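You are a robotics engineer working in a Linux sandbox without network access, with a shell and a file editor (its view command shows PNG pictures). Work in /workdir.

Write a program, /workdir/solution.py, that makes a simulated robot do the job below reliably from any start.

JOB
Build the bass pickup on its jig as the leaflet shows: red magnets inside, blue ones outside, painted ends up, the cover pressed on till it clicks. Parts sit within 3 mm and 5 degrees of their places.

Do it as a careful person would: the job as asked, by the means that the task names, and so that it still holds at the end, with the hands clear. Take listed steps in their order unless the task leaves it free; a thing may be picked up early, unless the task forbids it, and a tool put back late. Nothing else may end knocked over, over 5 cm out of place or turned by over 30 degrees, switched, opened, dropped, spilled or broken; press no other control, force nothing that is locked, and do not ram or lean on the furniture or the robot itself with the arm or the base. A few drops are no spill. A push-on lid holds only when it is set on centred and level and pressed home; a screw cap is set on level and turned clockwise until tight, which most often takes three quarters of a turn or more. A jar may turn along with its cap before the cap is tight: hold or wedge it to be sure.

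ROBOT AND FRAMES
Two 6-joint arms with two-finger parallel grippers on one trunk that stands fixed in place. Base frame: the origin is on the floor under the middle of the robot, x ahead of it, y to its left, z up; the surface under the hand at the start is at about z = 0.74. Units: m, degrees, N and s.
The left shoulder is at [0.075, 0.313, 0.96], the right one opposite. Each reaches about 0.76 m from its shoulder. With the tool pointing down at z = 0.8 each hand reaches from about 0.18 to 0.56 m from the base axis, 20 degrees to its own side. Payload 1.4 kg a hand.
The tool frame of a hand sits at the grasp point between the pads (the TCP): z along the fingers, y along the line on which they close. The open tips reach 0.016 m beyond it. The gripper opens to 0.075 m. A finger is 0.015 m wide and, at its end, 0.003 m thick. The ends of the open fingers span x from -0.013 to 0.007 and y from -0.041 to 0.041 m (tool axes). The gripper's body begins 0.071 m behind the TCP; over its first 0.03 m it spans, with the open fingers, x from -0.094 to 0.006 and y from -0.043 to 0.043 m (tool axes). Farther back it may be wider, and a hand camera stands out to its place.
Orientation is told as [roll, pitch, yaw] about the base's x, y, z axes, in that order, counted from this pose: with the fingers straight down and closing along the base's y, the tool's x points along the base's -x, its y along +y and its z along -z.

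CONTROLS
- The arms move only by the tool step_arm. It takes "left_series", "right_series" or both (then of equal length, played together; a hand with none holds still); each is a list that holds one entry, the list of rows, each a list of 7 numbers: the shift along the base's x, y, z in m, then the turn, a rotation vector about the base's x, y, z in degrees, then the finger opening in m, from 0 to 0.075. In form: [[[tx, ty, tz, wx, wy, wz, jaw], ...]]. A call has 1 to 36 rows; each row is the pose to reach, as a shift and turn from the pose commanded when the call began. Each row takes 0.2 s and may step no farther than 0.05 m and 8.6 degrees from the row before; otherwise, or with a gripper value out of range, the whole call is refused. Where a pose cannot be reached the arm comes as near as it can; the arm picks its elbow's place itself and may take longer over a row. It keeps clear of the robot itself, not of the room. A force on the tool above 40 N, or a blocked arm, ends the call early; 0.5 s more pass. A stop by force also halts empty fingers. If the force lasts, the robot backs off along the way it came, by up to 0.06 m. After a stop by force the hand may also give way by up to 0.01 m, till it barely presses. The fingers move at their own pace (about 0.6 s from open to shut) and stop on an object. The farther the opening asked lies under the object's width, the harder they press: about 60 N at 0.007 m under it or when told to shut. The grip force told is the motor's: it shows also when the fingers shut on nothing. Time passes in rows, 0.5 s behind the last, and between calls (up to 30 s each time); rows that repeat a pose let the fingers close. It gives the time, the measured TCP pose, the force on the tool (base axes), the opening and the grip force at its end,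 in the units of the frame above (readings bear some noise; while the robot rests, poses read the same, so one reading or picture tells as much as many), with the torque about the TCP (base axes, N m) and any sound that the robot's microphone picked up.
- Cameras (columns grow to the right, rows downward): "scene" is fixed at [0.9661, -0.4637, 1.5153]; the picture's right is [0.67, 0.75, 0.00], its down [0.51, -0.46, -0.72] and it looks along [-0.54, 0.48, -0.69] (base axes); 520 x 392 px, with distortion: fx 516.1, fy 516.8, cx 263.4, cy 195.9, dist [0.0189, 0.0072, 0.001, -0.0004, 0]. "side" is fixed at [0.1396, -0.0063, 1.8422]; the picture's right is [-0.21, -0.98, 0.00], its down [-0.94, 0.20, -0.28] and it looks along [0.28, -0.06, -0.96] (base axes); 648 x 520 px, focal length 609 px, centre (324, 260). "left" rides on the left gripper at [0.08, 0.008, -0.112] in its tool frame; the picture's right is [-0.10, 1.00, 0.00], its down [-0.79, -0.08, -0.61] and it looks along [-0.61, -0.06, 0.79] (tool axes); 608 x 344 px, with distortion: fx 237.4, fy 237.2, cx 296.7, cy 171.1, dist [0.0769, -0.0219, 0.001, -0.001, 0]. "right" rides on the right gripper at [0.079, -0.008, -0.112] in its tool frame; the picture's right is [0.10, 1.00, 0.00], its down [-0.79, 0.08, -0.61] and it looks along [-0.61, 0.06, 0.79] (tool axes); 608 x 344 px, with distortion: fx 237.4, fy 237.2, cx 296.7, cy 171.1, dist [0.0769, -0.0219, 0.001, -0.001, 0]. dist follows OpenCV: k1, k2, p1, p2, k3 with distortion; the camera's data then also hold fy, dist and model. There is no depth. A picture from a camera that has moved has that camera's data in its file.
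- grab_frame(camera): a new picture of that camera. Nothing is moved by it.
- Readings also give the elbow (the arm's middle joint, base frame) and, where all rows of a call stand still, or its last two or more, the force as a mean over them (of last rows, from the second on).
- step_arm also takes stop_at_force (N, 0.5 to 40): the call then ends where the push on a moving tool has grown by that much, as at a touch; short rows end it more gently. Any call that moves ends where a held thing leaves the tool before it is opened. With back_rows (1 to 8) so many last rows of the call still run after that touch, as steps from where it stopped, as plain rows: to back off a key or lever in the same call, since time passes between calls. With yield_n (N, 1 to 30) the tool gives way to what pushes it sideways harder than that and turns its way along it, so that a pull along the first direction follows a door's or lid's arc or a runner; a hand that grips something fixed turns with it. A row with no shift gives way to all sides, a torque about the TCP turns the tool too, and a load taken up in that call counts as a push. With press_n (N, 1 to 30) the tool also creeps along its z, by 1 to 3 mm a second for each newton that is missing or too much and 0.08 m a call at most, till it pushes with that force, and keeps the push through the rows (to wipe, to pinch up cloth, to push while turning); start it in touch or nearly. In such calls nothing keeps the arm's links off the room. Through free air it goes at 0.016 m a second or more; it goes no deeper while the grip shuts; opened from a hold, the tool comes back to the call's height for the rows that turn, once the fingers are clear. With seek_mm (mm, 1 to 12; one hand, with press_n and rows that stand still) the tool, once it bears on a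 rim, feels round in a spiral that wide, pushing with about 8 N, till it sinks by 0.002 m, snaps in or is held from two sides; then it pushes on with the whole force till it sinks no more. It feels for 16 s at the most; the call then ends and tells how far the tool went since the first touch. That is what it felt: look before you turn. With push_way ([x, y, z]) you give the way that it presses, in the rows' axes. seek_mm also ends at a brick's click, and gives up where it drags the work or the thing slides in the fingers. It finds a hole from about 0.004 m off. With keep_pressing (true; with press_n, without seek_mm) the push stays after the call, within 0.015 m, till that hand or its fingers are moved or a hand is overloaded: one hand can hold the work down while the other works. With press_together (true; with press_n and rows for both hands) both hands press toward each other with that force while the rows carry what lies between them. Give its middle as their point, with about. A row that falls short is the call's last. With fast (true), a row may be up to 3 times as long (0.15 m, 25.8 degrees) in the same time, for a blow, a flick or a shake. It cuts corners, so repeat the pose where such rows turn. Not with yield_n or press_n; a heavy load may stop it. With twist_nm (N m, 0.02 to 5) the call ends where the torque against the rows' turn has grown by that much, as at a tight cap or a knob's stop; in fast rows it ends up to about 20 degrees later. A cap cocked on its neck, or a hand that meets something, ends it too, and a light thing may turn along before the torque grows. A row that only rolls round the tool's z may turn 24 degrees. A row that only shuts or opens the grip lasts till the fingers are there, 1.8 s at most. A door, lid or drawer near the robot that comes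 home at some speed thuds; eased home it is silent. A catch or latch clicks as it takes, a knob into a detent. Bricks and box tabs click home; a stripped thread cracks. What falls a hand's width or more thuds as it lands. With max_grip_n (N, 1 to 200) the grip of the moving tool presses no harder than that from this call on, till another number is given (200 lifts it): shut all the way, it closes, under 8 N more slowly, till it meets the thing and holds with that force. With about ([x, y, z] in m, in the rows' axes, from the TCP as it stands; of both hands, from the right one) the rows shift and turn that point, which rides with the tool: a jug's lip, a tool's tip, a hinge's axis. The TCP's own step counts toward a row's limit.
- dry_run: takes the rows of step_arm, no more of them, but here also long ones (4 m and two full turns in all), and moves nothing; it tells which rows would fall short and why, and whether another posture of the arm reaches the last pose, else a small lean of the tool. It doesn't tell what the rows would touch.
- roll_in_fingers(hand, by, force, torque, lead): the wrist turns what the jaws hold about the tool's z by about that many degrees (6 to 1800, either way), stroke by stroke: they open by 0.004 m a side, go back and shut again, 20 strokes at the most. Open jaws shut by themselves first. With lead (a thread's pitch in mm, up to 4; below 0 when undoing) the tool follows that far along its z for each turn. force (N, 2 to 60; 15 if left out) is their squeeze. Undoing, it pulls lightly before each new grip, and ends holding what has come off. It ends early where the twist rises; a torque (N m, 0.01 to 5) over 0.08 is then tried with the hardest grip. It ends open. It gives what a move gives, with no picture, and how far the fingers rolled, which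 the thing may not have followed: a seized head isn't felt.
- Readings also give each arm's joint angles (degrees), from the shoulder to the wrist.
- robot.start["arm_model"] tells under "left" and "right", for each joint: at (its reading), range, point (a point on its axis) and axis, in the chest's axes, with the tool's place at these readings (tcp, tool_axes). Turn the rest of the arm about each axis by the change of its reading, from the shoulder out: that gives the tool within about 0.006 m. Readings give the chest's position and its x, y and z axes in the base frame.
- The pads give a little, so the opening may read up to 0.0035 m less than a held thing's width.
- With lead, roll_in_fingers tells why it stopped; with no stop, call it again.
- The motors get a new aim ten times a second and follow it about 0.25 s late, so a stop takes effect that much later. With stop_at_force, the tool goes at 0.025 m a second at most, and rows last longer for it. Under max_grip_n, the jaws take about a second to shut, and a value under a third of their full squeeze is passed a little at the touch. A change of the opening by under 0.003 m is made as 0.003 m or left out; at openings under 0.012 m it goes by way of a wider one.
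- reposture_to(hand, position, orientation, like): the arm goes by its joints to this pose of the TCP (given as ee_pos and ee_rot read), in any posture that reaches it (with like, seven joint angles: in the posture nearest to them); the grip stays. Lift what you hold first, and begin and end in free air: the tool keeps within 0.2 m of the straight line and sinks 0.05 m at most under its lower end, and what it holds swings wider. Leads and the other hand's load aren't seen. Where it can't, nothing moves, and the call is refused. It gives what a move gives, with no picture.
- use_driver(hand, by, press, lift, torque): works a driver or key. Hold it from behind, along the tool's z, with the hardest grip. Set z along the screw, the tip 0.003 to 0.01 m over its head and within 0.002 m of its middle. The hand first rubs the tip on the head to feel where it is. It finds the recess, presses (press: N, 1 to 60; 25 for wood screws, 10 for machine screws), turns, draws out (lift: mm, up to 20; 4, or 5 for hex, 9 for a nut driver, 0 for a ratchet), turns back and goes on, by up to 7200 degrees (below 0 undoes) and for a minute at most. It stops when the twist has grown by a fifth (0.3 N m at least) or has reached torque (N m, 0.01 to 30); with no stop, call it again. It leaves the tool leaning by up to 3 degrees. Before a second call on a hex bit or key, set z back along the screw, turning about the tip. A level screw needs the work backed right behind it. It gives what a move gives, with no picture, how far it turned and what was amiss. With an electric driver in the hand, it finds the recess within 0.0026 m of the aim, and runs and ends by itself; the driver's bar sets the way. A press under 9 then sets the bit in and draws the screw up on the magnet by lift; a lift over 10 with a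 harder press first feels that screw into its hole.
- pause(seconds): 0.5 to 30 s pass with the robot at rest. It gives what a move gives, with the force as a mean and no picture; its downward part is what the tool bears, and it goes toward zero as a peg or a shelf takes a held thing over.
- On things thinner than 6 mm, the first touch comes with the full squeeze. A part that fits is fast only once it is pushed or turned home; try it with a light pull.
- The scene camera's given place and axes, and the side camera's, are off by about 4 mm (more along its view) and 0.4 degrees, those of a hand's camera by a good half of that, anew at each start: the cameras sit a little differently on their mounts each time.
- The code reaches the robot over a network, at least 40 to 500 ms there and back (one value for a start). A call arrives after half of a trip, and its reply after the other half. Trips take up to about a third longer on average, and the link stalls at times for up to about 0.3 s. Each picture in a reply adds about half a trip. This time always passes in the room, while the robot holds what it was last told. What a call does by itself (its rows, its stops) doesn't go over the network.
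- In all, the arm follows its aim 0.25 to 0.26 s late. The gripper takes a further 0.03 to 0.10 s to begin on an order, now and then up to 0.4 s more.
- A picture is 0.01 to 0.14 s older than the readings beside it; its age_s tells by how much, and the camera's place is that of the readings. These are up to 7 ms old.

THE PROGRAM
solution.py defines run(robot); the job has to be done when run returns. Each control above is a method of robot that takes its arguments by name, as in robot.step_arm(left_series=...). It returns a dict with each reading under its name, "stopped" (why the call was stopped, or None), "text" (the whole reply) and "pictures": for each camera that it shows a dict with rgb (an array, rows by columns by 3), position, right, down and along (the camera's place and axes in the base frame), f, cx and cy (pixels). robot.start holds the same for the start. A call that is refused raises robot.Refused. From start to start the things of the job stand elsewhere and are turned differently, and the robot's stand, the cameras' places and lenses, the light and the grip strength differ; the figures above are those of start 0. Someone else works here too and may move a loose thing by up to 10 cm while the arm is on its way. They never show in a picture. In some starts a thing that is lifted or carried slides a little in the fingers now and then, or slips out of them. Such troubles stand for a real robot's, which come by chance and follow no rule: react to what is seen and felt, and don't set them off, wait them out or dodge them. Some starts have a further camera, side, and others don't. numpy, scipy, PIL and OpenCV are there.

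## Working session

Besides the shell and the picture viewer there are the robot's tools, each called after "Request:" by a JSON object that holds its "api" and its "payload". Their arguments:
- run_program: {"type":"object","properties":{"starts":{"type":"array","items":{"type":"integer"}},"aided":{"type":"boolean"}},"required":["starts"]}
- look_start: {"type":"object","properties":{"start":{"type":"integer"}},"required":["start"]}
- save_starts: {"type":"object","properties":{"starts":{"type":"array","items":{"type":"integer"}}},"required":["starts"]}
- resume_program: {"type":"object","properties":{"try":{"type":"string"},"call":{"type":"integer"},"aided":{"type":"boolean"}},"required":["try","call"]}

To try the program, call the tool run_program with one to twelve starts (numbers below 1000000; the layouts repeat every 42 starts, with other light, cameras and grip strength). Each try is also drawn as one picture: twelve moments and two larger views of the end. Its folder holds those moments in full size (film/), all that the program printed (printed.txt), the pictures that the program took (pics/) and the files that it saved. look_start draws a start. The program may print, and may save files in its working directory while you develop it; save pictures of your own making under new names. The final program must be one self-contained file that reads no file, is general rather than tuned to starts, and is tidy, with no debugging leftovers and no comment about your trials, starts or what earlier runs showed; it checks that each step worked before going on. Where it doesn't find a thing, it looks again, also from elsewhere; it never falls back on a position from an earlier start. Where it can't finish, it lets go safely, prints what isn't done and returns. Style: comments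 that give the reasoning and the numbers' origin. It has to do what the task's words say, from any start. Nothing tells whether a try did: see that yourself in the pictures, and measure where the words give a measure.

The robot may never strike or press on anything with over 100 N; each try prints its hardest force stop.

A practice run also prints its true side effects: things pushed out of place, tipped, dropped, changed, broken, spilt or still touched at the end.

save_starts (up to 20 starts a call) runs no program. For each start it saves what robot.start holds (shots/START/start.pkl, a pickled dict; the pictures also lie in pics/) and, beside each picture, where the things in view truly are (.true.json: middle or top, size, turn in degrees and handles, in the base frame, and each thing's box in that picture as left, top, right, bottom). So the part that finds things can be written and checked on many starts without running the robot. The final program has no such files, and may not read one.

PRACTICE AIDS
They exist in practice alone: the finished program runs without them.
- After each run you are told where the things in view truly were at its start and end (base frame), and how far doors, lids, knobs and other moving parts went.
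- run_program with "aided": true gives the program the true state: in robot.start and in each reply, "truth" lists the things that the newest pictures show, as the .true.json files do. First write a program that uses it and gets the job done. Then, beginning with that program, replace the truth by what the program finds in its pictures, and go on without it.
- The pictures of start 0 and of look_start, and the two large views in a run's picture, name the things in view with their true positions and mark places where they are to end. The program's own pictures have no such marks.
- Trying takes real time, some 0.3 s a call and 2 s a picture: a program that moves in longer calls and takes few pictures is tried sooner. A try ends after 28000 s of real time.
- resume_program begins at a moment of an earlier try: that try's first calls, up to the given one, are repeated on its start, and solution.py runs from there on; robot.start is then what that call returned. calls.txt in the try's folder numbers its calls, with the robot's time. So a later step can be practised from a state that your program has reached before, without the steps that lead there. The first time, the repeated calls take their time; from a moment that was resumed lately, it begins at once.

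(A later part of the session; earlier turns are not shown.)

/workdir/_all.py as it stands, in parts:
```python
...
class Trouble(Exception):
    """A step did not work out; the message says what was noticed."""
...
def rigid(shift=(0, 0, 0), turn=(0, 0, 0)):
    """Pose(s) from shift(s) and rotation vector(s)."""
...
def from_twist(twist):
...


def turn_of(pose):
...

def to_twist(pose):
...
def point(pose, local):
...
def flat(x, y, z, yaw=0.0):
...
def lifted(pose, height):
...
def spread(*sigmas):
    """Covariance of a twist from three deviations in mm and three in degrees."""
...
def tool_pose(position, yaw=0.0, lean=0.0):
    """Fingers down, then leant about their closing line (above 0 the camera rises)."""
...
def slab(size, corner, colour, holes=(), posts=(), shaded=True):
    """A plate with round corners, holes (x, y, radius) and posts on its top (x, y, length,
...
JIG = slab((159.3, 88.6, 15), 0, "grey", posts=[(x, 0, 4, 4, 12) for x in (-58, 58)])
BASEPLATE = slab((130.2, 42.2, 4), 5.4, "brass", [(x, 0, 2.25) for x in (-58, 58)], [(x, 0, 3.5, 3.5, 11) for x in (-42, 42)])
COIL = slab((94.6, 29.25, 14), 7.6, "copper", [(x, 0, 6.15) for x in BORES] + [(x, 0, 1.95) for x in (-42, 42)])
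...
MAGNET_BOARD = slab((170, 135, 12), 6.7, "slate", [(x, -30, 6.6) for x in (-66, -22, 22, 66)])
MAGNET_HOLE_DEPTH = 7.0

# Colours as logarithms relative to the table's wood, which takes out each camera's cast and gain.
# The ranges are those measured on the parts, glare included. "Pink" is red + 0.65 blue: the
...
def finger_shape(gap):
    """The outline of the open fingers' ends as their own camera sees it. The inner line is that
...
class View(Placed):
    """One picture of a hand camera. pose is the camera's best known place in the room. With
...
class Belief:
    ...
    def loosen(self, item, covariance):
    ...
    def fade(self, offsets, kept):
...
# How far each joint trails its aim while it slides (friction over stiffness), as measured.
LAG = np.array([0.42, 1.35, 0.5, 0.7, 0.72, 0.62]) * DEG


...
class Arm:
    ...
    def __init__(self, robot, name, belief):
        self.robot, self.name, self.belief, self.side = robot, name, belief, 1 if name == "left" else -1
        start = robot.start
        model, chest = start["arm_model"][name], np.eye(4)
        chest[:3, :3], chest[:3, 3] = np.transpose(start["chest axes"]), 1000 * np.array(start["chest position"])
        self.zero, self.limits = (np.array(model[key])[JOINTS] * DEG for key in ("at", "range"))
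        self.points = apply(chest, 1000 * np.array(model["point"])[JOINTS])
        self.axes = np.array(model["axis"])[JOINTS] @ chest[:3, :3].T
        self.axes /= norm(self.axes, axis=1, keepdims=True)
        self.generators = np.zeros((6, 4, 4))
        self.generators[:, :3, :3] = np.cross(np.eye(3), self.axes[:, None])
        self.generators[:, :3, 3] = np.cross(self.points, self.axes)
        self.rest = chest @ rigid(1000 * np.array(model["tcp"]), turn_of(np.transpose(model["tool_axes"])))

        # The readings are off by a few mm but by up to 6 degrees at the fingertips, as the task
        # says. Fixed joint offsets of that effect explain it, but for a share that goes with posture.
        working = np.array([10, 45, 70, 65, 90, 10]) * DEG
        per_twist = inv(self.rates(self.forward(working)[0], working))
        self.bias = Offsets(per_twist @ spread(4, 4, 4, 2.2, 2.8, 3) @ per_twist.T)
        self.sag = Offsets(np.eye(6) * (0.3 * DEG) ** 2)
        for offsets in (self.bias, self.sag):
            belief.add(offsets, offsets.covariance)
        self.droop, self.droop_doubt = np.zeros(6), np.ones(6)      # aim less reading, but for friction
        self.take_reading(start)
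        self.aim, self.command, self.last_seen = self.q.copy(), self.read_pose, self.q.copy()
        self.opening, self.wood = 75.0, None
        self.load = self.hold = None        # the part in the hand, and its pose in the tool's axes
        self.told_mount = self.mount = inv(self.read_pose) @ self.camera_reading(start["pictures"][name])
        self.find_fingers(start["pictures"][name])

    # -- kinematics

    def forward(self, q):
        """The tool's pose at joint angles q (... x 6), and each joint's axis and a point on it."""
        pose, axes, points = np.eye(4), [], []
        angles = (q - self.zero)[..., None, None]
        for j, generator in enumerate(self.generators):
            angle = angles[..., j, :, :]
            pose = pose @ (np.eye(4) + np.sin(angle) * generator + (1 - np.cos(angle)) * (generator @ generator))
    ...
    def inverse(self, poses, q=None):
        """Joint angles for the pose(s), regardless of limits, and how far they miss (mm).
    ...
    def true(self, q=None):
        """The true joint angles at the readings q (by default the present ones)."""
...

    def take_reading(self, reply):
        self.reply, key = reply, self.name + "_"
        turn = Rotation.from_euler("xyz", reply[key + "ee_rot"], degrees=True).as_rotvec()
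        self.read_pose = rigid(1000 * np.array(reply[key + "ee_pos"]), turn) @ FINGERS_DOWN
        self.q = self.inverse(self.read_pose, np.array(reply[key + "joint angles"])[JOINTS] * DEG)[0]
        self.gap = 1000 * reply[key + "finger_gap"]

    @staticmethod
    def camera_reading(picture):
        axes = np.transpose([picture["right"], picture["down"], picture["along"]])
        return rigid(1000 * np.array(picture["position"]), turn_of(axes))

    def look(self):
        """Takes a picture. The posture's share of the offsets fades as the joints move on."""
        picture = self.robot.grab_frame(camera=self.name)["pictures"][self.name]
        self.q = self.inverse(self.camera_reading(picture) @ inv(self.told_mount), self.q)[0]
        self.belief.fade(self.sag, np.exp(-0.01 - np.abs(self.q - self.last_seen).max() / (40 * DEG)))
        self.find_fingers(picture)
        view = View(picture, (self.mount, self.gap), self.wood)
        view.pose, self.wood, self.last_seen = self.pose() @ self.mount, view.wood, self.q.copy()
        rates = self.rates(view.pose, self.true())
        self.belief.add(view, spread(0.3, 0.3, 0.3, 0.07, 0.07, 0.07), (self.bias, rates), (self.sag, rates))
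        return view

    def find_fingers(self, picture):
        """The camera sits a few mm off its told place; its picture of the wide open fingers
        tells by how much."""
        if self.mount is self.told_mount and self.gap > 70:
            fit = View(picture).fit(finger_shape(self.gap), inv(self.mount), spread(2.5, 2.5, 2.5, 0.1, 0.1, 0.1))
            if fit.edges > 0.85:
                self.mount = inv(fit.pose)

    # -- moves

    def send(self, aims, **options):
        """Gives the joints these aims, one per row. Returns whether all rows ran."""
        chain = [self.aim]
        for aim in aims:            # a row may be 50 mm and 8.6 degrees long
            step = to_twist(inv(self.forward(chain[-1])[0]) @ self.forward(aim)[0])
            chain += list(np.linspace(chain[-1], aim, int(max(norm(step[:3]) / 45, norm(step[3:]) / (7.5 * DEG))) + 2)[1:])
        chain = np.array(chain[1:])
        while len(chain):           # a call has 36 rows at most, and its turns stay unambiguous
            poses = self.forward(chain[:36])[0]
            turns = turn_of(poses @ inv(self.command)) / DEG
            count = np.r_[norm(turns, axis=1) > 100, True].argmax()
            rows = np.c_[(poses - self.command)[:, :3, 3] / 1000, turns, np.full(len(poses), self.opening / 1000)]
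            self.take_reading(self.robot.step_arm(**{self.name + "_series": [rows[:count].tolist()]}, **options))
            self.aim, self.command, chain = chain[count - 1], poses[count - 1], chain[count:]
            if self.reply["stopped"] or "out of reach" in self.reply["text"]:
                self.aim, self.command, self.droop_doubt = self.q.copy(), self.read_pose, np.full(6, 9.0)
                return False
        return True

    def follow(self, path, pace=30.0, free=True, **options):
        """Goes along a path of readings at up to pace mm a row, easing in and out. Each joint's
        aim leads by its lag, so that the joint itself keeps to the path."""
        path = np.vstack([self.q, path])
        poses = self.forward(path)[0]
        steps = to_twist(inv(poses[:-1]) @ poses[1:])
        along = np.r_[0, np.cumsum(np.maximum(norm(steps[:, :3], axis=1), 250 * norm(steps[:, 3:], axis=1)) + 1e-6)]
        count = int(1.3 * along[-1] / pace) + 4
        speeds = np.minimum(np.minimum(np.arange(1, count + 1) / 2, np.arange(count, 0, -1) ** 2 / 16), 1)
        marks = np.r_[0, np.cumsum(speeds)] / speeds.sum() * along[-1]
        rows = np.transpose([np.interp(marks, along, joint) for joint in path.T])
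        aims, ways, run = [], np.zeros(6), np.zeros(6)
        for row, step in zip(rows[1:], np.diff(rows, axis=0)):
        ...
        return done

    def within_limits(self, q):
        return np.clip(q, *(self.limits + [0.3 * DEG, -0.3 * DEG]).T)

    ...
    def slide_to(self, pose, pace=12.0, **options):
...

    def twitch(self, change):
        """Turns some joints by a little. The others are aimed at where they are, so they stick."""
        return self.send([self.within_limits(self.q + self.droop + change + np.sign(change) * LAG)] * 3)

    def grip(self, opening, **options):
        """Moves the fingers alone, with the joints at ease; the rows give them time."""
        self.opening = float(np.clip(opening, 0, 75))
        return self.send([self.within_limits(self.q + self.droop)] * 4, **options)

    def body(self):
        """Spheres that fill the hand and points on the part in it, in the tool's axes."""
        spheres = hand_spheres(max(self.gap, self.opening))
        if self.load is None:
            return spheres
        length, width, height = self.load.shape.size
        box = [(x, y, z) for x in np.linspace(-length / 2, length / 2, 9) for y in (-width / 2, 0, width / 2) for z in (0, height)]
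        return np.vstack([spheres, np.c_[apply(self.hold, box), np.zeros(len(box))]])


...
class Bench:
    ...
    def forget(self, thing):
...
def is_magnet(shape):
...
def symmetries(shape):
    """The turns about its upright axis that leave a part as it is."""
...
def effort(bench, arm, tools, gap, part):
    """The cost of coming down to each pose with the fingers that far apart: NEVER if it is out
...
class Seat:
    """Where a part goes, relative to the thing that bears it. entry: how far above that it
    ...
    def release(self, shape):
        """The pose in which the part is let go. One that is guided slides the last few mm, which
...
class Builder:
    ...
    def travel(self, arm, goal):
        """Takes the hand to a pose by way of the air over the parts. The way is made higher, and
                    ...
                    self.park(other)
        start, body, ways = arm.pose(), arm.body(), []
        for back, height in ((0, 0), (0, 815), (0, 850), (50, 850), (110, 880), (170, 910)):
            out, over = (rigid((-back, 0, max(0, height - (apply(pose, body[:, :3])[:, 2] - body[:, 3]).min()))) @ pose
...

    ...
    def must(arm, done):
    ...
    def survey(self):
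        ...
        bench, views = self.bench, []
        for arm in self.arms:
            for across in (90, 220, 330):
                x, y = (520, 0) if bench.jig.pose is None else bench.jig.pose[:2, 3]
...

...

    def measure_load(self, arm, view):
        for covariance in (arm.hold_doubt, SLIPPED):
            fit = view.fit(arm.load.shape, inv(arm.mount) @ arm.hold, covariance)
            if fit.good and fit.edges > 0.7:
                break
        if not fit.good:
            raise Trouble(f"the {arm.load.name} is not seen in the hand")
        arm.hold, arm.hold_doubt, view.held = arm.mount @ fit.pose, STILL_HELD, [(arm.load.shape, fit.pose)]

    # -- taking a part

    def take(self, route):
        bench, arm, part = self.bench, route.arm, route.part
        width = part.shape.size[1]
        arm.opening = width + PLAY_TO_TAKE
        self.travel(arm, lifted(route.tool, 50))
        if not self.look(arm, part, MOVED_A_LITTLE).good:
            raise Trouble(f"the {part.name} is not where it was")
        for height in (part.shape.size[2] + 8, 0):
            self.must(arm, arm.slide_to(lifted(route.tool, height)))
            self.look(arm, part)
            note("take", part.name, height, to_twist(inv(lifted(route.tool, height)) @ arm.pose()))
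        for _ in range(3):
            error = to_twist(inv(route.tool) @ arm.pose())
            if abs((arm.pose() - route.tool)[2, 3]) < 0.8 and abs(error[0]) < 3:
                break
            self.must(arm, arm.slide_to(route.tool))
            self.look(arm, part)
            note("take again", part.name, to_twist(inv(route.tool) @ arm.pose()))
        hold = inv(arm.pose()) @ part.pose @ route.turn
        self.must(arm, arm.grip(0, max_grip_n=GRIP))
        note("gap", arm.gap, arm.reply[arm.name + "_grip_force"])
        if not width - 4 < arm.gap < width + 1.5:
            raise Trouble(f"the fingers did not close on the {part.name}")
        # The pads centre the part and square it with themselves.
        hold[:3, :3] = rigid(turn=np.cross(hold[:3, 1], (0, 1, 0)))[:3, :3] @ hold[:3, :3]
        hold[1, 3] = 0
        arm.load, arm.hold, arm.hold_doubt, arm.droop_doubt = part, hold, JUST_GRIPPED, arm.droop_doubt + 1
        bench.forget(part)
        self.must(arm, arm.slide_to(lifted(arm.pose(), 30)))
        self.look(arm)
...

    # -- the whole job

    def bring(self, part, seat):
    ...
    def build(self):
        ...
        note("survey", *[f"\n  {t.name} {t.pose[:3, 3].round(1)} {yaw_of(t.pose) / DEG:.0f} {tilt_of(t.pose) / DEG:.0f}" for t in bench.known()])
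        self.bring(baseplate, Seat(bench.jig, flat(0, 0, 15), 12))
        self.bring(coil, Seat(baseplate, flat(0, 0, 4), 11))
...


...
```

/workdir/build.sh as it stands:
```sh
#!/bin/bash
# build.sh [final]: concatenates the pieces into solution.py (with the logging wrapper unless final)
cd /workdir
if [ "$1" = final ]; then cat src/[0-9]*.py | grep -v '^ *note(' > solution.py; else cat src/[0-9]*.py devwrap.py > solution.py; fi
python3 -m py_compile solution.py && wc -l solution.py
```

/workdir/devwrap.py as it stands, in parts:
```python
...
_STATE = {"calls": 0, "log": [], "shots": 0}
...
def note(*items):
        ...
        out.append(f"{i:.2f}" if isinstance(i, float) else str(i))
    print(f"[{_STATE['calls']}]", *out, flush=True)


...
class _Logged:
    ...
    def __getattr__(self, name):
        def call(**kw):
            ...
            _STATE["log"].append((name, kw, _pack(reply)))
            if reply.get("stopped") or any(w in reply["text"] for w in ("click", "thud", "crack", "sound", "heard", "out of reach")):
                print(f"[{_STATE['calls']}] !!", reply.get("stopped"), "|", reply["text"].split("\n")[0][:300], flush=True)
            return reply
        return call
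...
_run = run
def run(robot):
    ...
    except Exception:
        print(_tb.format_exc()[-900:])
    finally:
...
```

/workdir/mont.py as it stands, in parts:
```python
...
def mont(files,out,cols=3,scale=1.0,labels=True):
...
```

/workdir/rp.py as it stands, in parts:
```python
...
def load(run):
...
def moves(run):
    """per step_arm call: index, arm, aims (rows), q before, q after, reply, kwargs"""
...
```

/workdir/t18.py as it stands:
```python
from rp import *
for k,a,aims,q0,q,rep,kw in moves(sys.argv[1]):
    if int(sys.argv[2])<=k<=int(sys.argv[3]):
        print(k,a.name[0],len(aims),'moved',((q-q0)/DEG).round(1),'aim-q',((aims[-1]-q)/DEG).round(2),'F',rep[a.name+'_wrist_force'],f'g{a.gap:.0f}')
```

```bash
cd /workdir && cat > ed.py <<'EOF'
def sub(f,a,b):
    f=f if '/' in f or f.startswith('dev') else [x for x in __import__('glob').glob('/workdir/src/*') if x.split('/')[-1].startswith(f+'_')][0]
    s=open(f).read(); assert s.count(a)==1,(f,a[:60],s.count(a)); open(f,'w').write(s.replace(a,b))
def between(f,a,b,new):
    """replaces from the start of a up to (not including) b; b=None: to the end"""
    f=f if '/' in f or f.startswith('dev') else [x for x in __import__('glob').glob('/workdir/src/*') if x.split('/')[-1].startswith(f+'_')][0]
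    s=open(f).read(); assert s.count(a)==1,(f,a[:60],s.count(a)); i=s.index(a); j=len(s) if b is None else s.index(b,i+1); open(f,'w').write(s[:i]+new+s[j:])
EOF
python3 - <<'EOF'
from ed import *
sub('1','BASEPLATE = slab((130.2, 42.2, 4), 5.4, "brass", [(x, 0, 2.25) for x in (-58, 58)], [(x, 0, 3.5, 3.5, 11) for x in (-42, 42)])',
 'BASEPLATE = slab((130.2, 42.2, 5), 5.4, "brass", [(x, 0, 2.25) for x in (-58, 58)], [(x, 0, 3.5, 3.5, 10) for x in (-42, 42)])')
sub('1','MAGNET_HOLE_DEPTH = 7.0\n','MAGNET_HOLE_DEPTH = 7.0\nWEIGHT = {"brass": 2.3, "copper": 1.4, "black": 0.15, "cream": 0.25, "red": 0.2, "blue": 0.2}     # N\n')
sub('3','''LAG = np.array([0.42, 1.35, 0.5, 0.7, 0.72, 0.62]) * DEG
''','''LAG = np.array([0.45, 1.35, 0.8, 0.7, 0.72, 0.65]) * DEG
STIFFNESS = np.array([80, 80, 80, 10, 10, 10]) * 1000.0     # N mm per radian, from pushes on the table
''')
between('3','        self.droop, self.droop_doubt = np.zeros(6)','        self.opening, self.wood','''        self.take_reading(start)
        self.aim, self.last_seen = self.q.copy(), self.q.copy()
        self.command, self.command_known = self.forward(self.q)[0], False
''')
between('3','        self.told_mount = self.mount =','    # -- kinematics','''        self.told_mounts = []
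        self.take_picture(start["pictures"][name])

''')
between('3','    def take_reading(self, reply):','    # -- moves','''    def take_reading(self, reply):
        self.reply = reply
        self.q = np.array(reply[self.name + "_joint angles"])[JOINTS] * DEG
        self.gap = 1000 * reply[self.name + "_finger_gap"]

    def take_picture(self, picture):
        """The camera's place, as told with a picture, has less noise than the joints' readings, so
        these are reckoned from it. Its told place on the tool is the mean of all so far. It truly
        sits a few mm off that; its picture of the wide open fingers tells by how much."""
        axes = np.transpose([picture["right"], picture["down"], picture["along"]])
        camera = rigid(1000 * np.array(picture["position"]), turn_of(axes))
        self.told_mounts.append(to_twist(inv(self.forward(self.q)[0]) @ camera))
        told = from_twist(np.mean(self.told_mounts, 0))
        self.q = self.inverse(camera @ inv(told), self.q)[0]
        if not self.mount_seen:
            fit = View(picture).fit(finger_shape(self.gap), inv(told), spread(2.5, 2.5, 2.5, 0.1, 0.1, 0.1))
            self.mount_seen = self.gap > 70 and fit.edges > 0.85
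            self.mount = inv(fit.pose) if self.mount_seen else told

    def look(self):
        """Takes a picture. The posture's share of the offsets fades as the joints move on."""
        picture = self.robot.grab_frame(camera=self.name)["pictures"][self.name]
        self.take_picture(picture)
        self.belief.fade(self.sag, np.exp(-0.015 - np.abs(self.q - self.last_seen).max() / (40 * DEG)))
        view = View(picture, (self.mount, self.gap), self.wood)
        view.pose, self.wood, self.last_seen = self.pose() @ self.mount, view.wood, self.q.copy()
        rates = self.rates(view.pose, self.true())
        self.belief.add(view, spread(0.05, 0.05, 0.05, 0.01, 0.01, 0.01), (self.bias, rates), (self.sag, rates))
        return view

''')
sub('3','        self.told_mounts = []\n','        self.told_mounts, self.mount, self.mount_seen = [], None, False\n')
sub('3','''                self.aim, self.command, self.droop_doubt = self.q.copy(), self.read_pose, np.full(6, 9.0)
''','''                self.aim, self.command, self.command_known = self.q.copy(), self.forward(self.q)[0], False
''')
between('3','    def follow(self','        """Goes along','    def follow(self, path, pace=30.0, **options):\n')
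between('3','        aims, ways, run = [], np.zeros(6)','    def within_limits','''        aims, ways = [], np.zeros(6)
        for row, step in zip(rows[1:], np.diff(rows, axis=0)):
            ways = np.where(np.abs(step) > 0.01 * DEG, np.sign(step), ways)
            aims.append(self.within_limits(row + self.bearing(row) + ways * LAG))
        return self.send(aims + aims[-1:], **options)

    def lead(self, q, local, force):
        """How far the aims must lead the joints to exert a force at a point of the tool."""
        pose, axes, points = self.forward(self.true(q))
        return (np.cross(point(pose, local) - points, force) * axes).sum(1) / STIFFNESS

    def bearing(self, q):
        """The lead that bears the part in the hand; the robot bears its own weight by itself."""
        return self.lead(q, self.hold[:3, 3], WEIGHT[self.load.shape.colour] * UP) if self.load else np.zeros(6)

    def settle_command(self):
        """Rows count from the commanded pose, which isn't told, neither at the start nor after a
        stop. A move by the joints to where the hand already is sets it."""
        if not self.command_known:
            self.aim, self.command = self.q.copy(), self.forward(self.q)[0]
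            angles = Rotation.from_matrix((self.command @ FINGERS_DOWN)[:3, :3]).as_euler("xyz", degrees=True)
            self.take_reading(self.robot.reposture_to(hand=self.name, position=(self.command[:3, 3] / 1000).tolist(), orientation=angles.tolist(),
                                                      like=self.reply[self.name + "_joint angles"]))
            self.command_known = True

''')
between('3','    def twitch(self','    def body(self','''    def twitch(self, change):
        """Turns some joints by a little. The others are aimed at where they are, so they stick."""
        return self.send([self.within_limits(self.q + self.bearing(self.q) + change + np.sign(change) * LAG)] * 3)

    def push(self, local, force):
        """Presses straight down with a point of the tool, on what it touches or nearly so."""
        lead = self.lead(self.q, local, -force * UP)
        lead[1] += LAG[1]
        return self.send(list(self.within_limits(np.linspace(self.aim, self.q + lead, 4)[[1, 2, 3, 3, 3]])))

    def grip(self, opening, **options):
        """Moves the fingers alone, with the joints at ease; the rows give them time."""
        self.opening = float(np.clip(opening, 0, 75))
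        return self.send([self.within_limits(self.q)] * 4, **options)

''')

sub('6','''        start, body, ways = arm.pose(), arm.body(), []
''','''        arm.settle_command()
        start, body, ways = arm.pose(), arm.body(), []
''')
between('6','    def measure_load(self','    # -- the whole job','''    def measure_load(self, arm, view):
        """The fingers often shade the part, so its colour doesn't count here."""
        for covariance in (arm.hold_doubt, SLIPPED):
            fit = view.fit(arm.load.shape, inv(arm.mount) @ arm.hold, covariance)
            if fit.edges > 0.7:
                break
        if fit.edges < 0.55:
            raise Trouble(f"the {arm.load.name} is not seen in the hand")
        arm.hold, arm.hold_doubt, view.held = arm.mount @ fit.pose, STILL_HELD, [(arm.load.shape, fit.pose)]

    # -- taking a part

    def take(self, route):
        bench, arm, part = self.bench, route.arm, route.part
        width = part.shape.size[1]
        arm.opening = width + PLAY_TO_TAKE
        self.travel(arm, lifted(route.tool, 60))
        if not self.look(arm, part, MOVED_A_LITTLE).good:
            raise Trouble(f"the {part.name} is not where it was")
        self.must(arm, arm.slide_to(lifted(route.tool, min(part.shape.size[2], 10) + 14)))
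        self.look(arm, part)
        low, high = (-2.5, 0.6) if part.shape.size[2] < 6 else (-2, 2)
        deeper = 0.0
        for attempt in range(4):
            if attempt:
                self.must(arm, arm.slide_to(lifted(route.tool, 14)))
            self.must(arm, arm.slide_to(lifted(route.tool, (low + high) / 2 - deeper)))
            self.look(arm, part)
            error = point(arm.pose(), FINGERTIP) - point(route.tool, FINGERTIP)
            note("take", part.name, error)
            if low < error[2] < high and norm(error[:2]) < 3:
                break
            deeper += 0.6 * (error[2] - (low + high) / 2)
        hold = inv(arm.pose()) @ part.pose @ route.turn
        self.must(arm, arm.grip(0, max_grip_n=GRIP))
        note("gap", arm.gap, arm.reply[arm.name + "_grip_force"])
        if not width - 4 < arm.gap < width + 1.5:
            raise Trouble(f"the fingers did not close on the {part.name}")
        # The pads centre the part and square it with themselves.
        hold[:3, :3] = rigid(turn=np.cross(hold[:3, 1], (0, 1, 0)))[:3, :3] @ hold[:3, :3]
        hold[1, 3] = 0
        arm.load, arm.hold, arm.hold_doubt = part, hold, JUST_GRIPPED
        bench.forget(part)
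        self.must(arm, arm.slide_to(lifted(arm.pose(), 30)))
        self.look(arm)
        note("hold", to_twist(inv(hold) @ arm.hold))

    # -- setting it down

    def deliver(self, arm, seat):
        bench, part = self.bench, arm.load
        shape, turns = part.shape, symmetries(part.shape)
        for extra in range(5):
            costs = effort(bench, arm, lifted(seat.release(shape), extra) @ turns @ inv(arm.hold), shape.size[1] + PLAY_TO_LEAVE, None)
            if costs.min() < NEVER:
                break
        note("deliver", costs.min(), extra)
        turn = turns[costs.argmin()]

        def tool(height):
            return lifted(seat.pose, height) @ turn @ inv(arm.hold)

        self.travel(arm, tool(seat.entry + 28))
        self.look(arm)
        if seat.entry:
            for attempt in range(4):
                self.must(arm, arm.slide_to(tool(seat.entry + 4)))
                if self.thread(arm, seat, turn):
                    break
                self.must(arm, arm.slide_to(tool(seat.entry + 18)))
            else:
                raise Trouble(f"the {part.name} does not go on")
        self.must(arm, arm.slide_to(lifted(seat.release(shape), extra - 1) @ turn @ inv(arm.hold), pace=4))
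        self.look(arm)
        note("down", to_twist(inv(seat.pose @ turn) @ arm.pose() @ arm.hold))
        self.must(arm, arm.grip(shape.size[1] + PLAY_TO_LEAVE))
        arm.load = None
        part.shape = UPRIGHT_MAGNET.get(shape.colour, shape)
        bench.put(part, seat.pose @ turn, JUST_LEFT, seat.base)
        self.must(arm, arm.slide_to(lifted(arm.pose(), 30)))
        self.must(arm, arm.grip(75))
        fit = self.look(arm, part)
        off = to_twist(inv(seat.pose @ turn) @ part.pose)
        note("left", part.name, fit.good, off)
        if seat.entry and fit.good and (norm(off[:3]) < 2 or is_magnet(shape)) and shape is not COVER:
            bench.put(part, seat.pose @ turn, SEATED, seat.base)
            self.look(arm, part)

    def thread(self, arm, seat, turn):
        """Brings the held part from just over its guides onto them. Moves of the whole arm
        scatter by more than the lead-ins catch. So the wrist alone lines the part up, allowing for
        the arc on which the shoulder alone then lowers it. If it lands beside them, the wrist
        slides it on under a light push."""
        shape, landings = arm.load.shape, 0
        reach = 0 if is_magnet(shape) else shape.size[0] / 2 - 6
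        moving = [1, 3, 4, 5][:3 + (reach > 0)]
        steered = [0, 1, 2, 5][:len(moving)]
        for step in range(14):
            self.look(arm)
            off = to_twist(inv(lifted(seat.pose, seat.entry) @ turn) @ arm.pose() @ arm.hold)
            if off[2] + reach * abs(off[4]) < -1.5:
                note("threaded", off)
                return True
            if landings == 4:
                return False
            rates, change = arm.rates(arm.pose() @ arm.hold, arm.true()), np.zeros(6)
            wanted = -off - np.r_[0, 0, 0.5, 0, 0, 0]
            wanted[2] = min(wanted[2], 0)
            change[moving] = np.linalg.solve(rates[np.ix_(steered, moving)], wanted[steered])
            wrist = change * [0, 0, 0, 1, 1, 1]
            miss = rates @ wrist
            miss = np.hypot(miss[0], abs(miss[1]) + reach * abs(miss[5]))
            wrist[np.abs(wrist) * np.maximum(norm(rates[:2], axis=0), reach * abs(rates[5])) < 0.25] = 0
            lower = np.eye(6)[1] * (change[1] - 4 / rates[2, 1])
            note("thread", off, "miss", miss, change / DEG)
            if off[2] - reach * abs(off[4]) < 0.3:
                landings += 1
                self.must(arm, arm.twitch(wrist + lower))
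            elif miss < 0.5 + 0.08 * step:
                self.must(arm, arm.twitch(lower))
            else:
                self.must(arm, arm.twitch(wrist))
        return False

    def press_cover(self, seat):
        bench, cover = self.bench, self.bench.plates[3]
        corners = FINGERTIP + np.outer(-7.5 * np.sign(LEANS), (1, 0, 0))
        tools = np.array([tool_pose((0, 0, 21), 0, lean) @ rigid(-corner) for lean, corner in zip(LEANS, corners)])
        tools = (cover.pose @ symmetries(COVER))[:, None] @ tools
        costs = np.array([effort(bench, arm, lifted(tools, 1), 24, cover) + ((LEANS - 4 * DEG) / (15 * DEG)) ** 2 for arm in self.arms])
        which, turn, lean = np.unravel_index(costs.argmin(), costs.shape)
        arm, tool = self.arms[which], inv(cover.pose) @ tools[turn, lean]
        note("press", arm.name, LEANS[lean] / DEG, costs.min())
        arm.opening = 24
        self.travel(arm, lifted(cover.pose @ tool, 25))
        self.look(arm, cover)
        self.must(arm, arm.slide_to(lifted(cover.pose @ tool, -1)))
        for force in range(4, 38, 4):
            arm.push(corners[lean], force)
            self.look(arm, cover, spread(0.1, 0.1, 1, 0.3, 0.3, 0.1))
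            note("pushed", force, arm.reply[arm.name + "_wrist_force"], to_twist(inv(seat.pose) @ cover.pose)[:3], point(inv(seat.pose) @ arm.pose(), corners[lean]))
            if "click" in arm.reply["text"]:
                break
        arm.push(corners[lean], 0)
        self.must(arm, arm.slide_to(lifted(arm.pose(), 30)))
        self.must(arm, arm.grip(75))
        bench.belief.loosen(cover, JUST_LEFT)
        self.look(arm, cover)
        note("pressed", to_twist(inv(seat.pose) @ cover.pose))

''')
between('6','        self.bring(baseplate,','        for arm in self.arms:\n            self.park','''        self.bring(baseplate, Seat(bench.jig, flat(0, 0, 16.1), 11))
        self.bring(coil, Seat(baseplate, flat(0, 0, 5), 10))
        for magnet, x in zip(bench.magnets, BORES):
            self.bring(magnet, Seat(coil, flat(x, 0, 0), 14))
        self.bring(top_plate, Seat(coil, flat(0, 0, 14), 12))
        seat = Seat(baseplate, flat(0, 0, 5), 18)
        self.bring(cover, seat)
        self.press_cover(seat)
''')
sub('devwrap.py','''reply["text"].split("\\n")[0][:300]''','''[l[:200] for l in reply["text"].split("\\n") if not l.startswith(("left_", "right_", "chest", "t:", "stopped")) and "joints allow" not in l]''')
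sub('devwrap.py','''    try:
        _run(''','''    _out = open("notes.txt", "w") if not _STATE.get("replay") else None
    _STATE["out"] = _out
    try:
        _run(''')
sub('devwrap.py','''    print(f"[{_STATE['calls']}]", *out, flush=True)''','''    print(f"[{_STATE['calls']}]", *out, flush=True, file=_STATE.get("out"))''')
sub('devwrap.py','''            if reply.get("stopped") or any(w in reply["text"] for w in ("click", "thud", "crack", "sound", "heard", "out of reach")):
                print(f"[{_STATE['calls']}] !!",''','''            if reply.get("stopped") or any(w in reply["text"] for w in ("click", "thud", "crack", "sound", "heard", "out of reach")):
                note("!!",''')
sub('devwrap.py','''not in l], flush=True)''','''not in l])''')
sub('devwrap.py','print(_tb.format_exc()[-900:])','print(_tb.format_exc()[-400:])')
EOF
./build.sh
```

```text
1519 solution.py
```

Request:
{"api": "run_program", "payload": {"starts": [0]}}

```text
start 0: the program ran to its end; ended at 338 s after 180 calls; force stops 0; side effects: none; picture: runs/017_start0/film.png
truly, at the start (base frame, m): brass baseplate middle [0.513, 0.285, 0.764], turned 5.0 degrees; copper coil middle [0.511, -0.306, 0.759], turned -106.0 degrees; short magnet middle [0.524, -0.116, 0.752], turned -8.0 degrees; tall magnet middle [0.49, -0.149, 0.758], turned -90.0 degrees; tall magnet middle [0.473, -0.11, 0.753], turned 113.0 degrees; short magnet middle [0.43, -0.296, 0.752], turned -108.0 degrees; top plate middle [0.519, 0.213, 0.759], turned 5.0 degrees; pickup cover middle [0.484, 0.14, 0.76], turned -23.0 degrees; yellow patch plug middle [0.51, -0.385, 0.747], turned -85.0 degrees; red patch lead middle [0.53, 0.509, 0.743]; red patch plug middle [0.51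, 0.385, 0.747], turned -178.0 degrees; yellow patch lead middle [0.53, -0.509, 0.743]; yellow patch plug middle [0.55, -0.385, 0.747], turned 2.0 degrees; red patch plug middle [0.55, 0.385, 0.747], turned -178.0 degrees; blue patch plug middle [0.59, -0.385, 0.747], turned 2.0 degrees; green patch lead middle [0.61, 0.509, 0.743]
truly, at the end (base frame, m): brass baseplate middle [0.519, 0.0, 0.763], turned -90.0 degrees; copper coil middle [0.519, 0.0, 0.768], turned -90.0 degrees; short magnet middle [0.519, -0.029, 0.773], turned 177.0 degrees; tall magnet middle [0.524, 0.005, 0.781], turned -68.0 degrees; tall magnet middle [0.519, -0.01, 0.774], turned -165.0 degrees; short magnet middle [0.405, -0.247, 0.746], turned 135.0 degrees; top plate middle [0.519, 0.213, 0.759], turned 5.0 degrees; pickup cover middle [0.484, 0.14, 0.76], turned -23.0 degrees; magnet board middle [0.52, -0.215, 0.746], turned -90.0 degrees; yellow patch plug middle [0.51, -0.385, 0.747], turned 2.0 degrees; yellow patch plug middle [0.55, -0.385, 0.747], turned 2.0 degrees; blue patch plug middle [0.59, -0.385, 0.747], turned 2.0 degrees; blue patch plug middle [0.63, -0.385, 0.747], turned 2.0 degrees; yellow patch lead middle [0.53, -0.509, 0.743]; purple patch plug middle [0.67, -0.385, 0.747], turned 2.0 degrees; blue patch lead middle [0.61, -0.509, 0.743]
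truly, parts that move: middle fret slides from 0 (shut) to 2 (open) mm: 0 at the start, 0 to 0 on the way, 0 at the end
"solution.py", line 1409, in build
    self.bring(magnet, Seat(coil, flat(x, 0, 0), 14))
    ~~~~~~~~~~^^^^^^^^^^^^^^^^^^^^^^^^^^^^^^^^^^^^^^^
  File "solution.py", line 1396, in bring
    self.take(route)
    ~~~~~~~~~^^^^^^^
  File "solution.py", line 1275, in take
    raise Trouble(f"the fingers did not close on the {part.name}")
<run_path>.Trouble: the fingers did not close on the blue magnet

cpu 30 s, calls 180, t 337.8
```

```bash
cd /workdir && tail -n +13 runs/017_start0/notes.txt | cut -c1-130
```

```text
[15] route baseplate left c2.8 lean-20 x-10 z0.6 yaw5
[22] take baseplate [-3.64  0.52  1.93]
[25] take baseplate [-1.05  0.81 -3.81]
[28] take baseplate [-1.82  0.48 -1.42]
[29] gap 41.40 40.30
[31] hold [ 0.39  0.06 -0.31 -0.32 -0.12 -0.18]
[31] deliver 0.66 0
[35] thread [ 1.99 -3.91  1.23 -0.30  0.10 -0.61] miss 5.30 [ 0.00  0.17  0.00 -0.67  1.17  0.43]
[37] thread [0.59 1.93 0.98 1.09 0.84 0.13] miss 1.65 [ 0.00  0.15  0.00  0.33 -0.15 -0.10]
[39] thread [ 0.44  0.14 -0.89  0.57  0.81  0.03] miss 0.50 [ 0.00 -0.01  0.00  0.09  0.09 -0.05]
[41] thread [-0.61 -0.53 -2.20  0.39  1.21  0.06] miss 0.90 [ 0.00  0.01  0.00 -0.18 -0.08 -0.05]
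[43] thread [ 0.25  0.24 -2.27  0.50  0.86  0.08] miss 0.43 [ 0.00 -0.01  0.00  0.09  0.02 -0.09]
[45] threaded [ 0.15  0.04 -2.54  0.47  0.94  0.06]
[47] down [ 0.18 -0.22  3.67  0.16  0.14 -0.13]
[51] left baseplate True [ 0.13 -0.39 -0.07 -0.93  0.10 -0.04]
[52] route coil right c1.4 lean-24 x-10 z6.1 yaw75
[59] take coil [-0.95 -0.55 -1.58]
[60] gap 29.30 42.90
[62] hold [ 0.01 -0.26  0.87 -0.26  0.03 -0.39]
[62] deliver 0.00 0
[66] thread [ 0.49 -0.82  6.49 -0.23  0.16  0.03] miss 1.60 [ 0.00  0.79  0.00 -0.35  0.02  0.03]
[68] thread [ 1.17 -1.88  6.34 -0.44  0.07  0.00] miss 0.25 [ 0.00  0.75  0.00 -0.05  0.04 -0.00]
[70] threaded [-0.09  0.57 -2.08  0.33  0.49  0.07]
[72] down [-0.06  0.55  0.27  0.10  0.22  0.11]
[76] left coil True [ 0.76  0.70 -0.39  0.19 -0.16  0.08]
[77] route blue magnet right c0.4 lean8 x0 z15.0 yaw105
[83] take blue magnet [-0.33  0.82  0.07]
[84] gap 10.40 43.90
[86] hold [-0.54  0.25 -1.73 -0.03  3.78  0.00]
[86] deliver 0.66 0
[91] thread [ 2.65  0.12  1.72 -0.14  0.39 -0.05] miss 3.05 [ 0.00  0.40  0.00 -0.33 -0.85  0.00]
[93] thread [-1.49  3.13 -0.78  0.32 10.40 -0.03] miss 3.65 [ 0.00 -0.05  0.00  0.77  0.34  0.00]
[95] threaded [-0.12 -0.02 -2.03 -0.27  9.93 -0.06]
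[97] down [-0.17 -0.15  5.03  0.15  0.13 -0.11]
[101] left blue magnet True [ 0.13  0.32 -3.30 -0.67  4.71  0.01]
[102] route red magnet right c1.0 lean-20 x0 z18.0 yaw0
[108] take red magnet [-0.57 -0.38  0.05]
[109] gap 10.40 43.90
[111] hold [ 0.59 -0.21  2.61  0.02 -6.75  0.00]
[111] deliver 1000000.00 4
[115] thread [-1.70  3.05  2.73 -0.36 -0.34  0.04] miss 4.69 [ 0.00  0.37  0.00 -0.97  0.06  0.00]
[117] thread [ 0.28 -0.11  3.07 -1.10 -1.11  0.08] miss 1.12 [ 0.00  0.40  0.00 -0.23  0.04  0.00]
[119] thread [ 1.63 -2.09  4.00 -1.58 -1.79  0.08] miss 0.92 [0.00 0.50 0.00 0.19 0.05 0.00]
[121] thread [-0.13  0.71  3.08 -1.05 -1.60  0.07] miss 2.05 [ 0.00  0.40  0.00 -0.42  0.06  0.00]
[123] thread [-0.22 -0.05 -1.49 -1.08 -1.46  0.07] miss 0.22 [ 0.00 -0.00  0.00 -0.02 -0.06  0.00]
[125] threaded [-1.01 -0.05 -6.56 -1.04 -1.45  0.08]
[127] down [-0.08  0.01  8.08 -1.31 -1.31 -0.13]
[131] left red magnet True [-0.02 -0.55 -2.82 -0.28  6.58  0.02]
[132] route red magnet right c1.1 lean20 x0 z18.0 yaw90
[138] take red magnet [ 0.28 -0.39  0.26]
[139] gap 10.60 43.90
[141] hold [ 0.07 -0.17  0.94  0.03 -0.43 -0.00]
[141] deliver 0.32 0
[145] thread [ 1.90 -1.62  3.11  0.53 -0.17  0.55] miss 2.34 [ 0.00  0.54  0.00 -0.17  0.74  0.00]
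[147] thread [ 1.19 -1.25  3.49  0.70  0.19  0.51] miss 1.69 [ 0.00  0.54  0.00 -0.20  0.49  0.00]
[149] thread [ 1.14 -1.46  3.65  0.66  0.23  0.49] miss 1.63 [ 0.00  0.55  0.00 -0.16  0.50  0.00]
[151] thread [ 0.93 -1.70  3.84  0.60  0.16  0.48] miss 1.41 [ 0.00  0.56  0.00 -0.09  0.45  0.00]
[153] thread [ 0.85 -1.91  4.04  0.57  0.17  0.48] miss 1.36 [ 0.00  0.58  0.00 -0.05  0.44  0.00]
[155] thread [-0.48 -1.62  4.97  0.66  0.55  0.45] miss 0.11 [ 0.00  0.60  0.00 -0.02  0.01  0.00]
[157] threaded [ -3.46   0.87 -12.99   1.37  12.22   0.58]
[159] down [ 1.10 -2.04  5.26 -0.00  0.23  0.44]
[163] left red magnet False [-0.00 -0.00 -0.00 -0.00 -0.00  0.00]
[163] route blue magnet right c2.0 lean-28 x0 z15.0 yaw1
[170] take blue magnet [-3.90 -0.72 -1.48]
[173] take blue magnet [-3.43 -0.23 -1.94]
[176] take blue magnet [-4.38  0.56 -1.85]
[179] take blue magnet [-3.04  1.22  0.30]
[180] gap 0.00 43.80
```

```bash
cd /workdir && cat > fc.py <<'EOF'
"""fc.py run cols zoom call:x0,y0,x1,y1 ... -> v/m.png (crops of the annotated pictures; box in raw pixels)"""
import sys,glob,cv2
from mont import mont
d=glob.glob(f'/workdir/runs/{sys.argv[1]}*')[0];ims=[];z=float(sys.argv[3]);box=None
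for a in sys.argv[4:]:
    k=a.split(':')[0];box=list(map(int,a.split(':')[1].split(','))) if ':' in a else box
    im=cv2.imread(f'{d}/fits/{int(k):03d}.jpg')
    if box:im=im[2*box[1]:2*box[3],2*box[0]:2*box[2]]
    im=cv2.resize(im,None,fx=z/2,fy=z/2,interpolation=cv2.INTER_CUBIC if z>2 else cv2.INTER_AREA);cv2.putText(im,k,(2,im.shape[0]-4),0,.45,(0,255,255),1);ims.append(im)
mont(ims,'v/m.png',int(sys.argv[2]),1)
EOF
ls runs/017_start0/fits | tail -22 | tr '\n' ' '; python3 fc.py 017 6 2.2 141:240,80,350,200 143 155 157 159 163 166:240,100,350,220 168 170 173 176 179
```

```text
131.jpg 132.jpg 134.jpg 136.jpg 138.jpg 141.jpg 143.jpg 145.jpg 147.jpg 149.jpg 151.jpg 153.jpg 155.jpg 157.jpg 159.jpg 163.jpg 166.jpg 168.jpg 170.jpg 173.jpg 176.jpg 179.jpg 
```

View /workdir/v/m.png

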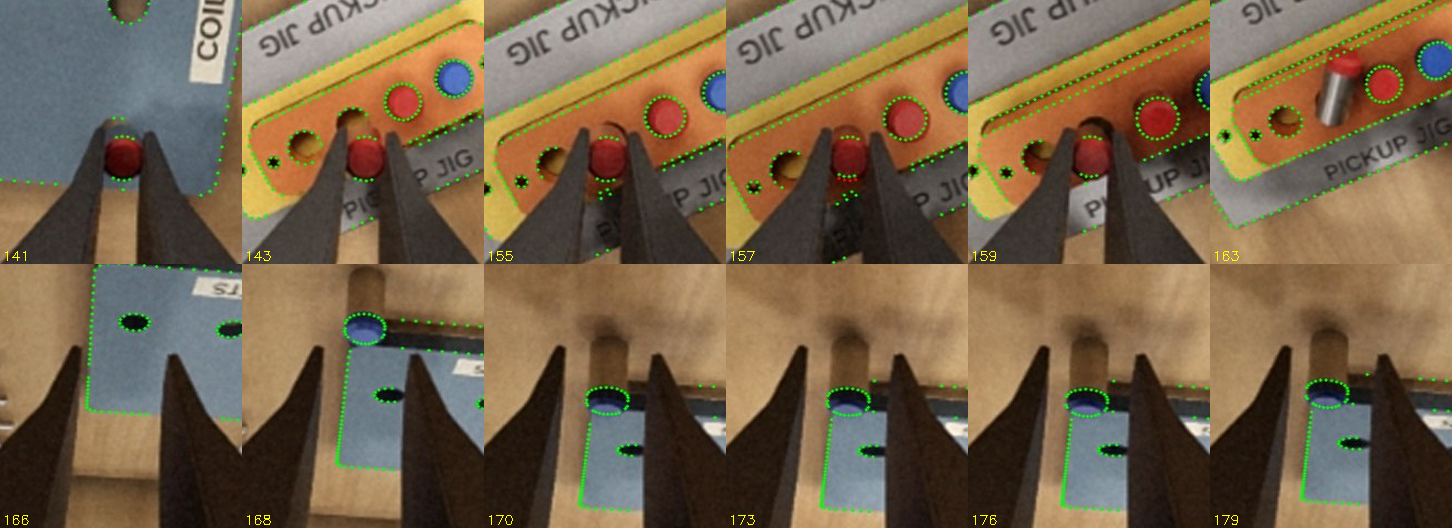

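```bash
cd /workdir && cat > t22.py <<'EOF'
from rp import *
rows=[]
for run in sys.argv[1:]:
  for k,a,aims,q0,q,rep,kw in moves(run):
    if len(aims)<6 or rep['stopped'] or np.abs(aims[-1]-aims[-2]).max()>1e-3:continue
    P,ax,pt=a.forward(q);c=point(P,(-30,0,-90));lev=(np.cross(c-pt,-UP)*ax).sum(1)
    way=np.sign(aims[-1]-aims[-5]);mono=(np.abs(q-q0)>1.5*DEG)&(np.sign(q-q0)==way)&(np.abs(aims[-1]-aims[-4])<3*DEG)
    rows.append((a.side,a.gap,way,mono,(aims[-1]-q)/DEG,lev,q/DEG,abs(rep[a.name+'_grip_force'])>20 and a.gap>20))
for side in(1,-1):
  for j in range(6):
    o=f'side {side} j{j}'
    for w in(1,-1):
        x=np.array([r[4][j] for r in rows if r[0]==side and r[2][j]==w and r[3][j] and not r[7]])
        o+=f'  way{w:+d} n{len(x)} '+(f'med {np.median(x):.2f} sd {x.std():.2f} [{x.min():.2f} {x.max():.2f}]' if len(x) else '')
    print(o)
for j in (3,4):
  print(j,sorted([(int(r[5][j]),int(r[2][j]),round(float(r[4][j]),1)) for r in rows if r[0]==-1 and r[3][j] and not r[7]]))
EOF
python3 t22.py 017; python3 t18.py 017 144 156 | cut -c1-140;  python3 t18.py 017 166 180 | cut -c1-140
```

```text
side 1 j0  way+1 n2 med 0.38 sd 0.09 [0.29 0.47]  way-1 n4 med -0.47 sd 0.03 [-0.52 -0.42]
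side 1 j1  way+1 n6 med 1.20 sd 0.24 [0.99 1.77]  way-1 n5 med -1.30 sd 0.32 [-1.85 -0.92]
side 1 j2  way+1 n5 med 0.77 sd 0.14 [0.53 0.93]  way-1 n3 med -1.20 sd 0.49 [-2.01 -0.84]
side 1 j3  way+1 n4 med 0.61 sd 0.31 [0.61 1.32]  way-1 n7 med -1.05 sd 0.54 [-2.13 -0.45]
side 1 j4  way+1 n2 med 0.53 sd 0.01 [0.53 0.54]  way-1 n0 
side 1 j5  way+1 n3 med 0.68 sd 0.09 [0.59 0.82]  way-1 n3 med -0.80 sd 0.08 [-0.94 -0.75]
side -1 j0  way+1 n5 med 0.53 sd 0.11 [0.28 0.56]  way-1 n8 med -0.39 sd 0.09 [-0.49 -0.18]
side -1 j1  way+1 n18 med 1.11 sd 0.71 [0.76 4.13]  way-1 n14 med -1.60 sd 0.32 [-2.32 -0.88]
side -1 j2  way+1 n16 med 0.80 sd 0.32 [0.21 1.53]  way-1 n11 med -1.09 sd 0.44 [-2.21 -0.65]
side -1 j3  way+1 n15 med 0.81 sd 0.96 [-0.53 4.22]  way-1 n24 med -0.78 sd 0.86 [-1.42 2.76]
side -1 j4  way+1 n5 med 0.95 sd 0.09 [0.77 1.00]  way-1 n6 med -0.72 sd 0.09 [-0.91 -0.62]
side -1 j5  way+1 n4 med 0.51 sd 0.14 [0.36 0.65]  way-1 n10 med -0.52 sd 0.13 [-0.67 -0.24]
3 [(-28, 1, -0.5), (-27, -1, -0.4), (-27, 1, 1.0), (-26, -1, -0.5), (-12, -1, -0.6), (-8, -1, -0.8), (-5, 1, 0.8), (-3, 1, 0.9), (-2, -1, -0.6), (-1, -1, -1.1), (0, 1, 0.7), (10, -1, -0.8), (10, 1, 0.8), (10, 1, 1.0), (11, -1, -1.4), (11, -1, -1.1), (11, -1, -1.1), (11, -1, -0.6), (17, -1, 1.2), (18, 1, 0.5), (18, 1, 1.5), (21, -1, 2.8), (22, -1, -0.6), (22, 1, 4.2), (23, -1, -1.1), (29, 1, 1.3), (39, 1, 0.6), (40, -1, -1.4), (40, -1, -0.6), (41, -1, -0.5), (64, -1, -1.2), (64, -1, -1.0), (64, -1, -0.8), (64, -1, -0.8), (65, -1, -1.0), (65, 1, 0.7), (66, -1, -0.9), (66, 1, 0.7), (67, 1, 0.7)]
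4 [(-36, 1, 0.9), (-32, 1, 1.0), (-22, 1, 1.0), (-21, -1, -0.7), (-4, 1, 0.8), (1, -1, -0.6), (3, -1, -0.8), (19, -1, -0.9), (20, 1, 1.0), (21, -1, -0.7), (32, -1, -0.7)]
144 r 7 moved [-0.3  1.2  2.5 -4.3 -0.7 -0.4] aim-q [-0.27  1.    1.01 -1.1  -0.43 -0.35] F [0.3, -0.1, 1.3] g11
146 r 3 moved [ 0.1 -0.1 -0.1  0.   0.4  0. ] aim-q [ 0.01  0.26 -0.52 -0.63  1.25  0.09] F [-0.8, -1.7, -0.5] g11
148 r 3 moved [0. 0. 0. 0. 0. 0.] aim-q [ 0.07  0.24 -0.59 -0.57  1.37  0.1 ] F [-2.2, -2.4, -0.2] g11
150 r 3 moved [0. 0. 0. 0. 0. 0.] aim-q [ 0.1   0.23 -0.61 -0.54  1.39  0.1 ] F [-1.6, -2.4, -0.8] g11
152 r 3 moved [ 0.   0.1 -0.1  0.   0.   0. ] aim-q [ 0.1   0.13 -0.52 -0.52  1.35  0.1 ] F [-1.3, -2.2, 0.3] g11
154 r 3 moved [0.1 0.  0.  0.  0.5 0. ] aim-q [ 0.    0.15 -0.59  0.29  0.85  0.1 ] F [-1.0, -0.4, -0.7] g11
156 r 3 moved [ 0.   1.   0.1 -0.3 -0.1  0. ] aim-q [ 0.07  1.55 -0.72  0.59  0.21  0.06] F [-1.9, -3.8, 1.3] g11
167 r 8 moved [-0.4  5.8  2.9 -8.4  1.1 -0.7] aim-q [-0.36  0.76  0.9  -0.96  0.72 -0.55] F [-0.6, 0.5, 1.5] g24
169 r 7 moved [ 0.   4.1  2.  -6.1  0.4  0.2] aim-q [-0.36  1.    0.63 -0.79  0.59  0.54] F [0.2, 0.8, 1.2] g24
171 r 6 moved [ 0.  -2.6 -0.7  2.8 -0.3 -0.1] aim-q [-0.39 -1.47 -0.83  0.71 -0.69 -0.49] F [-0.1, 0.8, -1.0] g24
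172 r 6 moved [ 0.3  2.8  0.5 -2.6  0.2  0.2] aim-q [ 0.21  0.92  0.9  -1.21  0.55  0.61] F [-0.4, -0.2, 0.8] g24
174 r 6 moved [-0.3 -2.9 -0.2  2.2 -0.3 -0.1] aim-q [-0.16 -1.56 -0.77  0.67 -0.7  -0.58] F [0.4, -0.3, -1.9] g24
175 r 6 moved [ 0.5  2.5  0.9 -2.8  0.2  0.3] aim-q [ 0.24  0.93  0.51 -0.79 -0.18  0.42] F [1.0, -0.9, 0.4] g24
177 r 6 moved [-0.4 -2.7 -0.7  2.4 -0.5 -0.5] aim-q [-0.16 -1.5  -0.63  0.65 -0.46 -0.4 ] F [-1.6, 0.5, -2.6] g24
178 r 6 moved [ 0.4  2.3  0.7 -2.5  0.4  0.3] aim-q [ 0.34  0.98  0.8  -0.86  0.58  0.6 ] F [0.6, -0.2, 1.5] g24
180 r 4 moved [ 0.  -0.1  0.   0.1 -0.1  0. ] aim-q [ 0.16 -0.02  0.29 -0.23  0.2   0.12] F [0.5, 0.8, 0.0] g0
```

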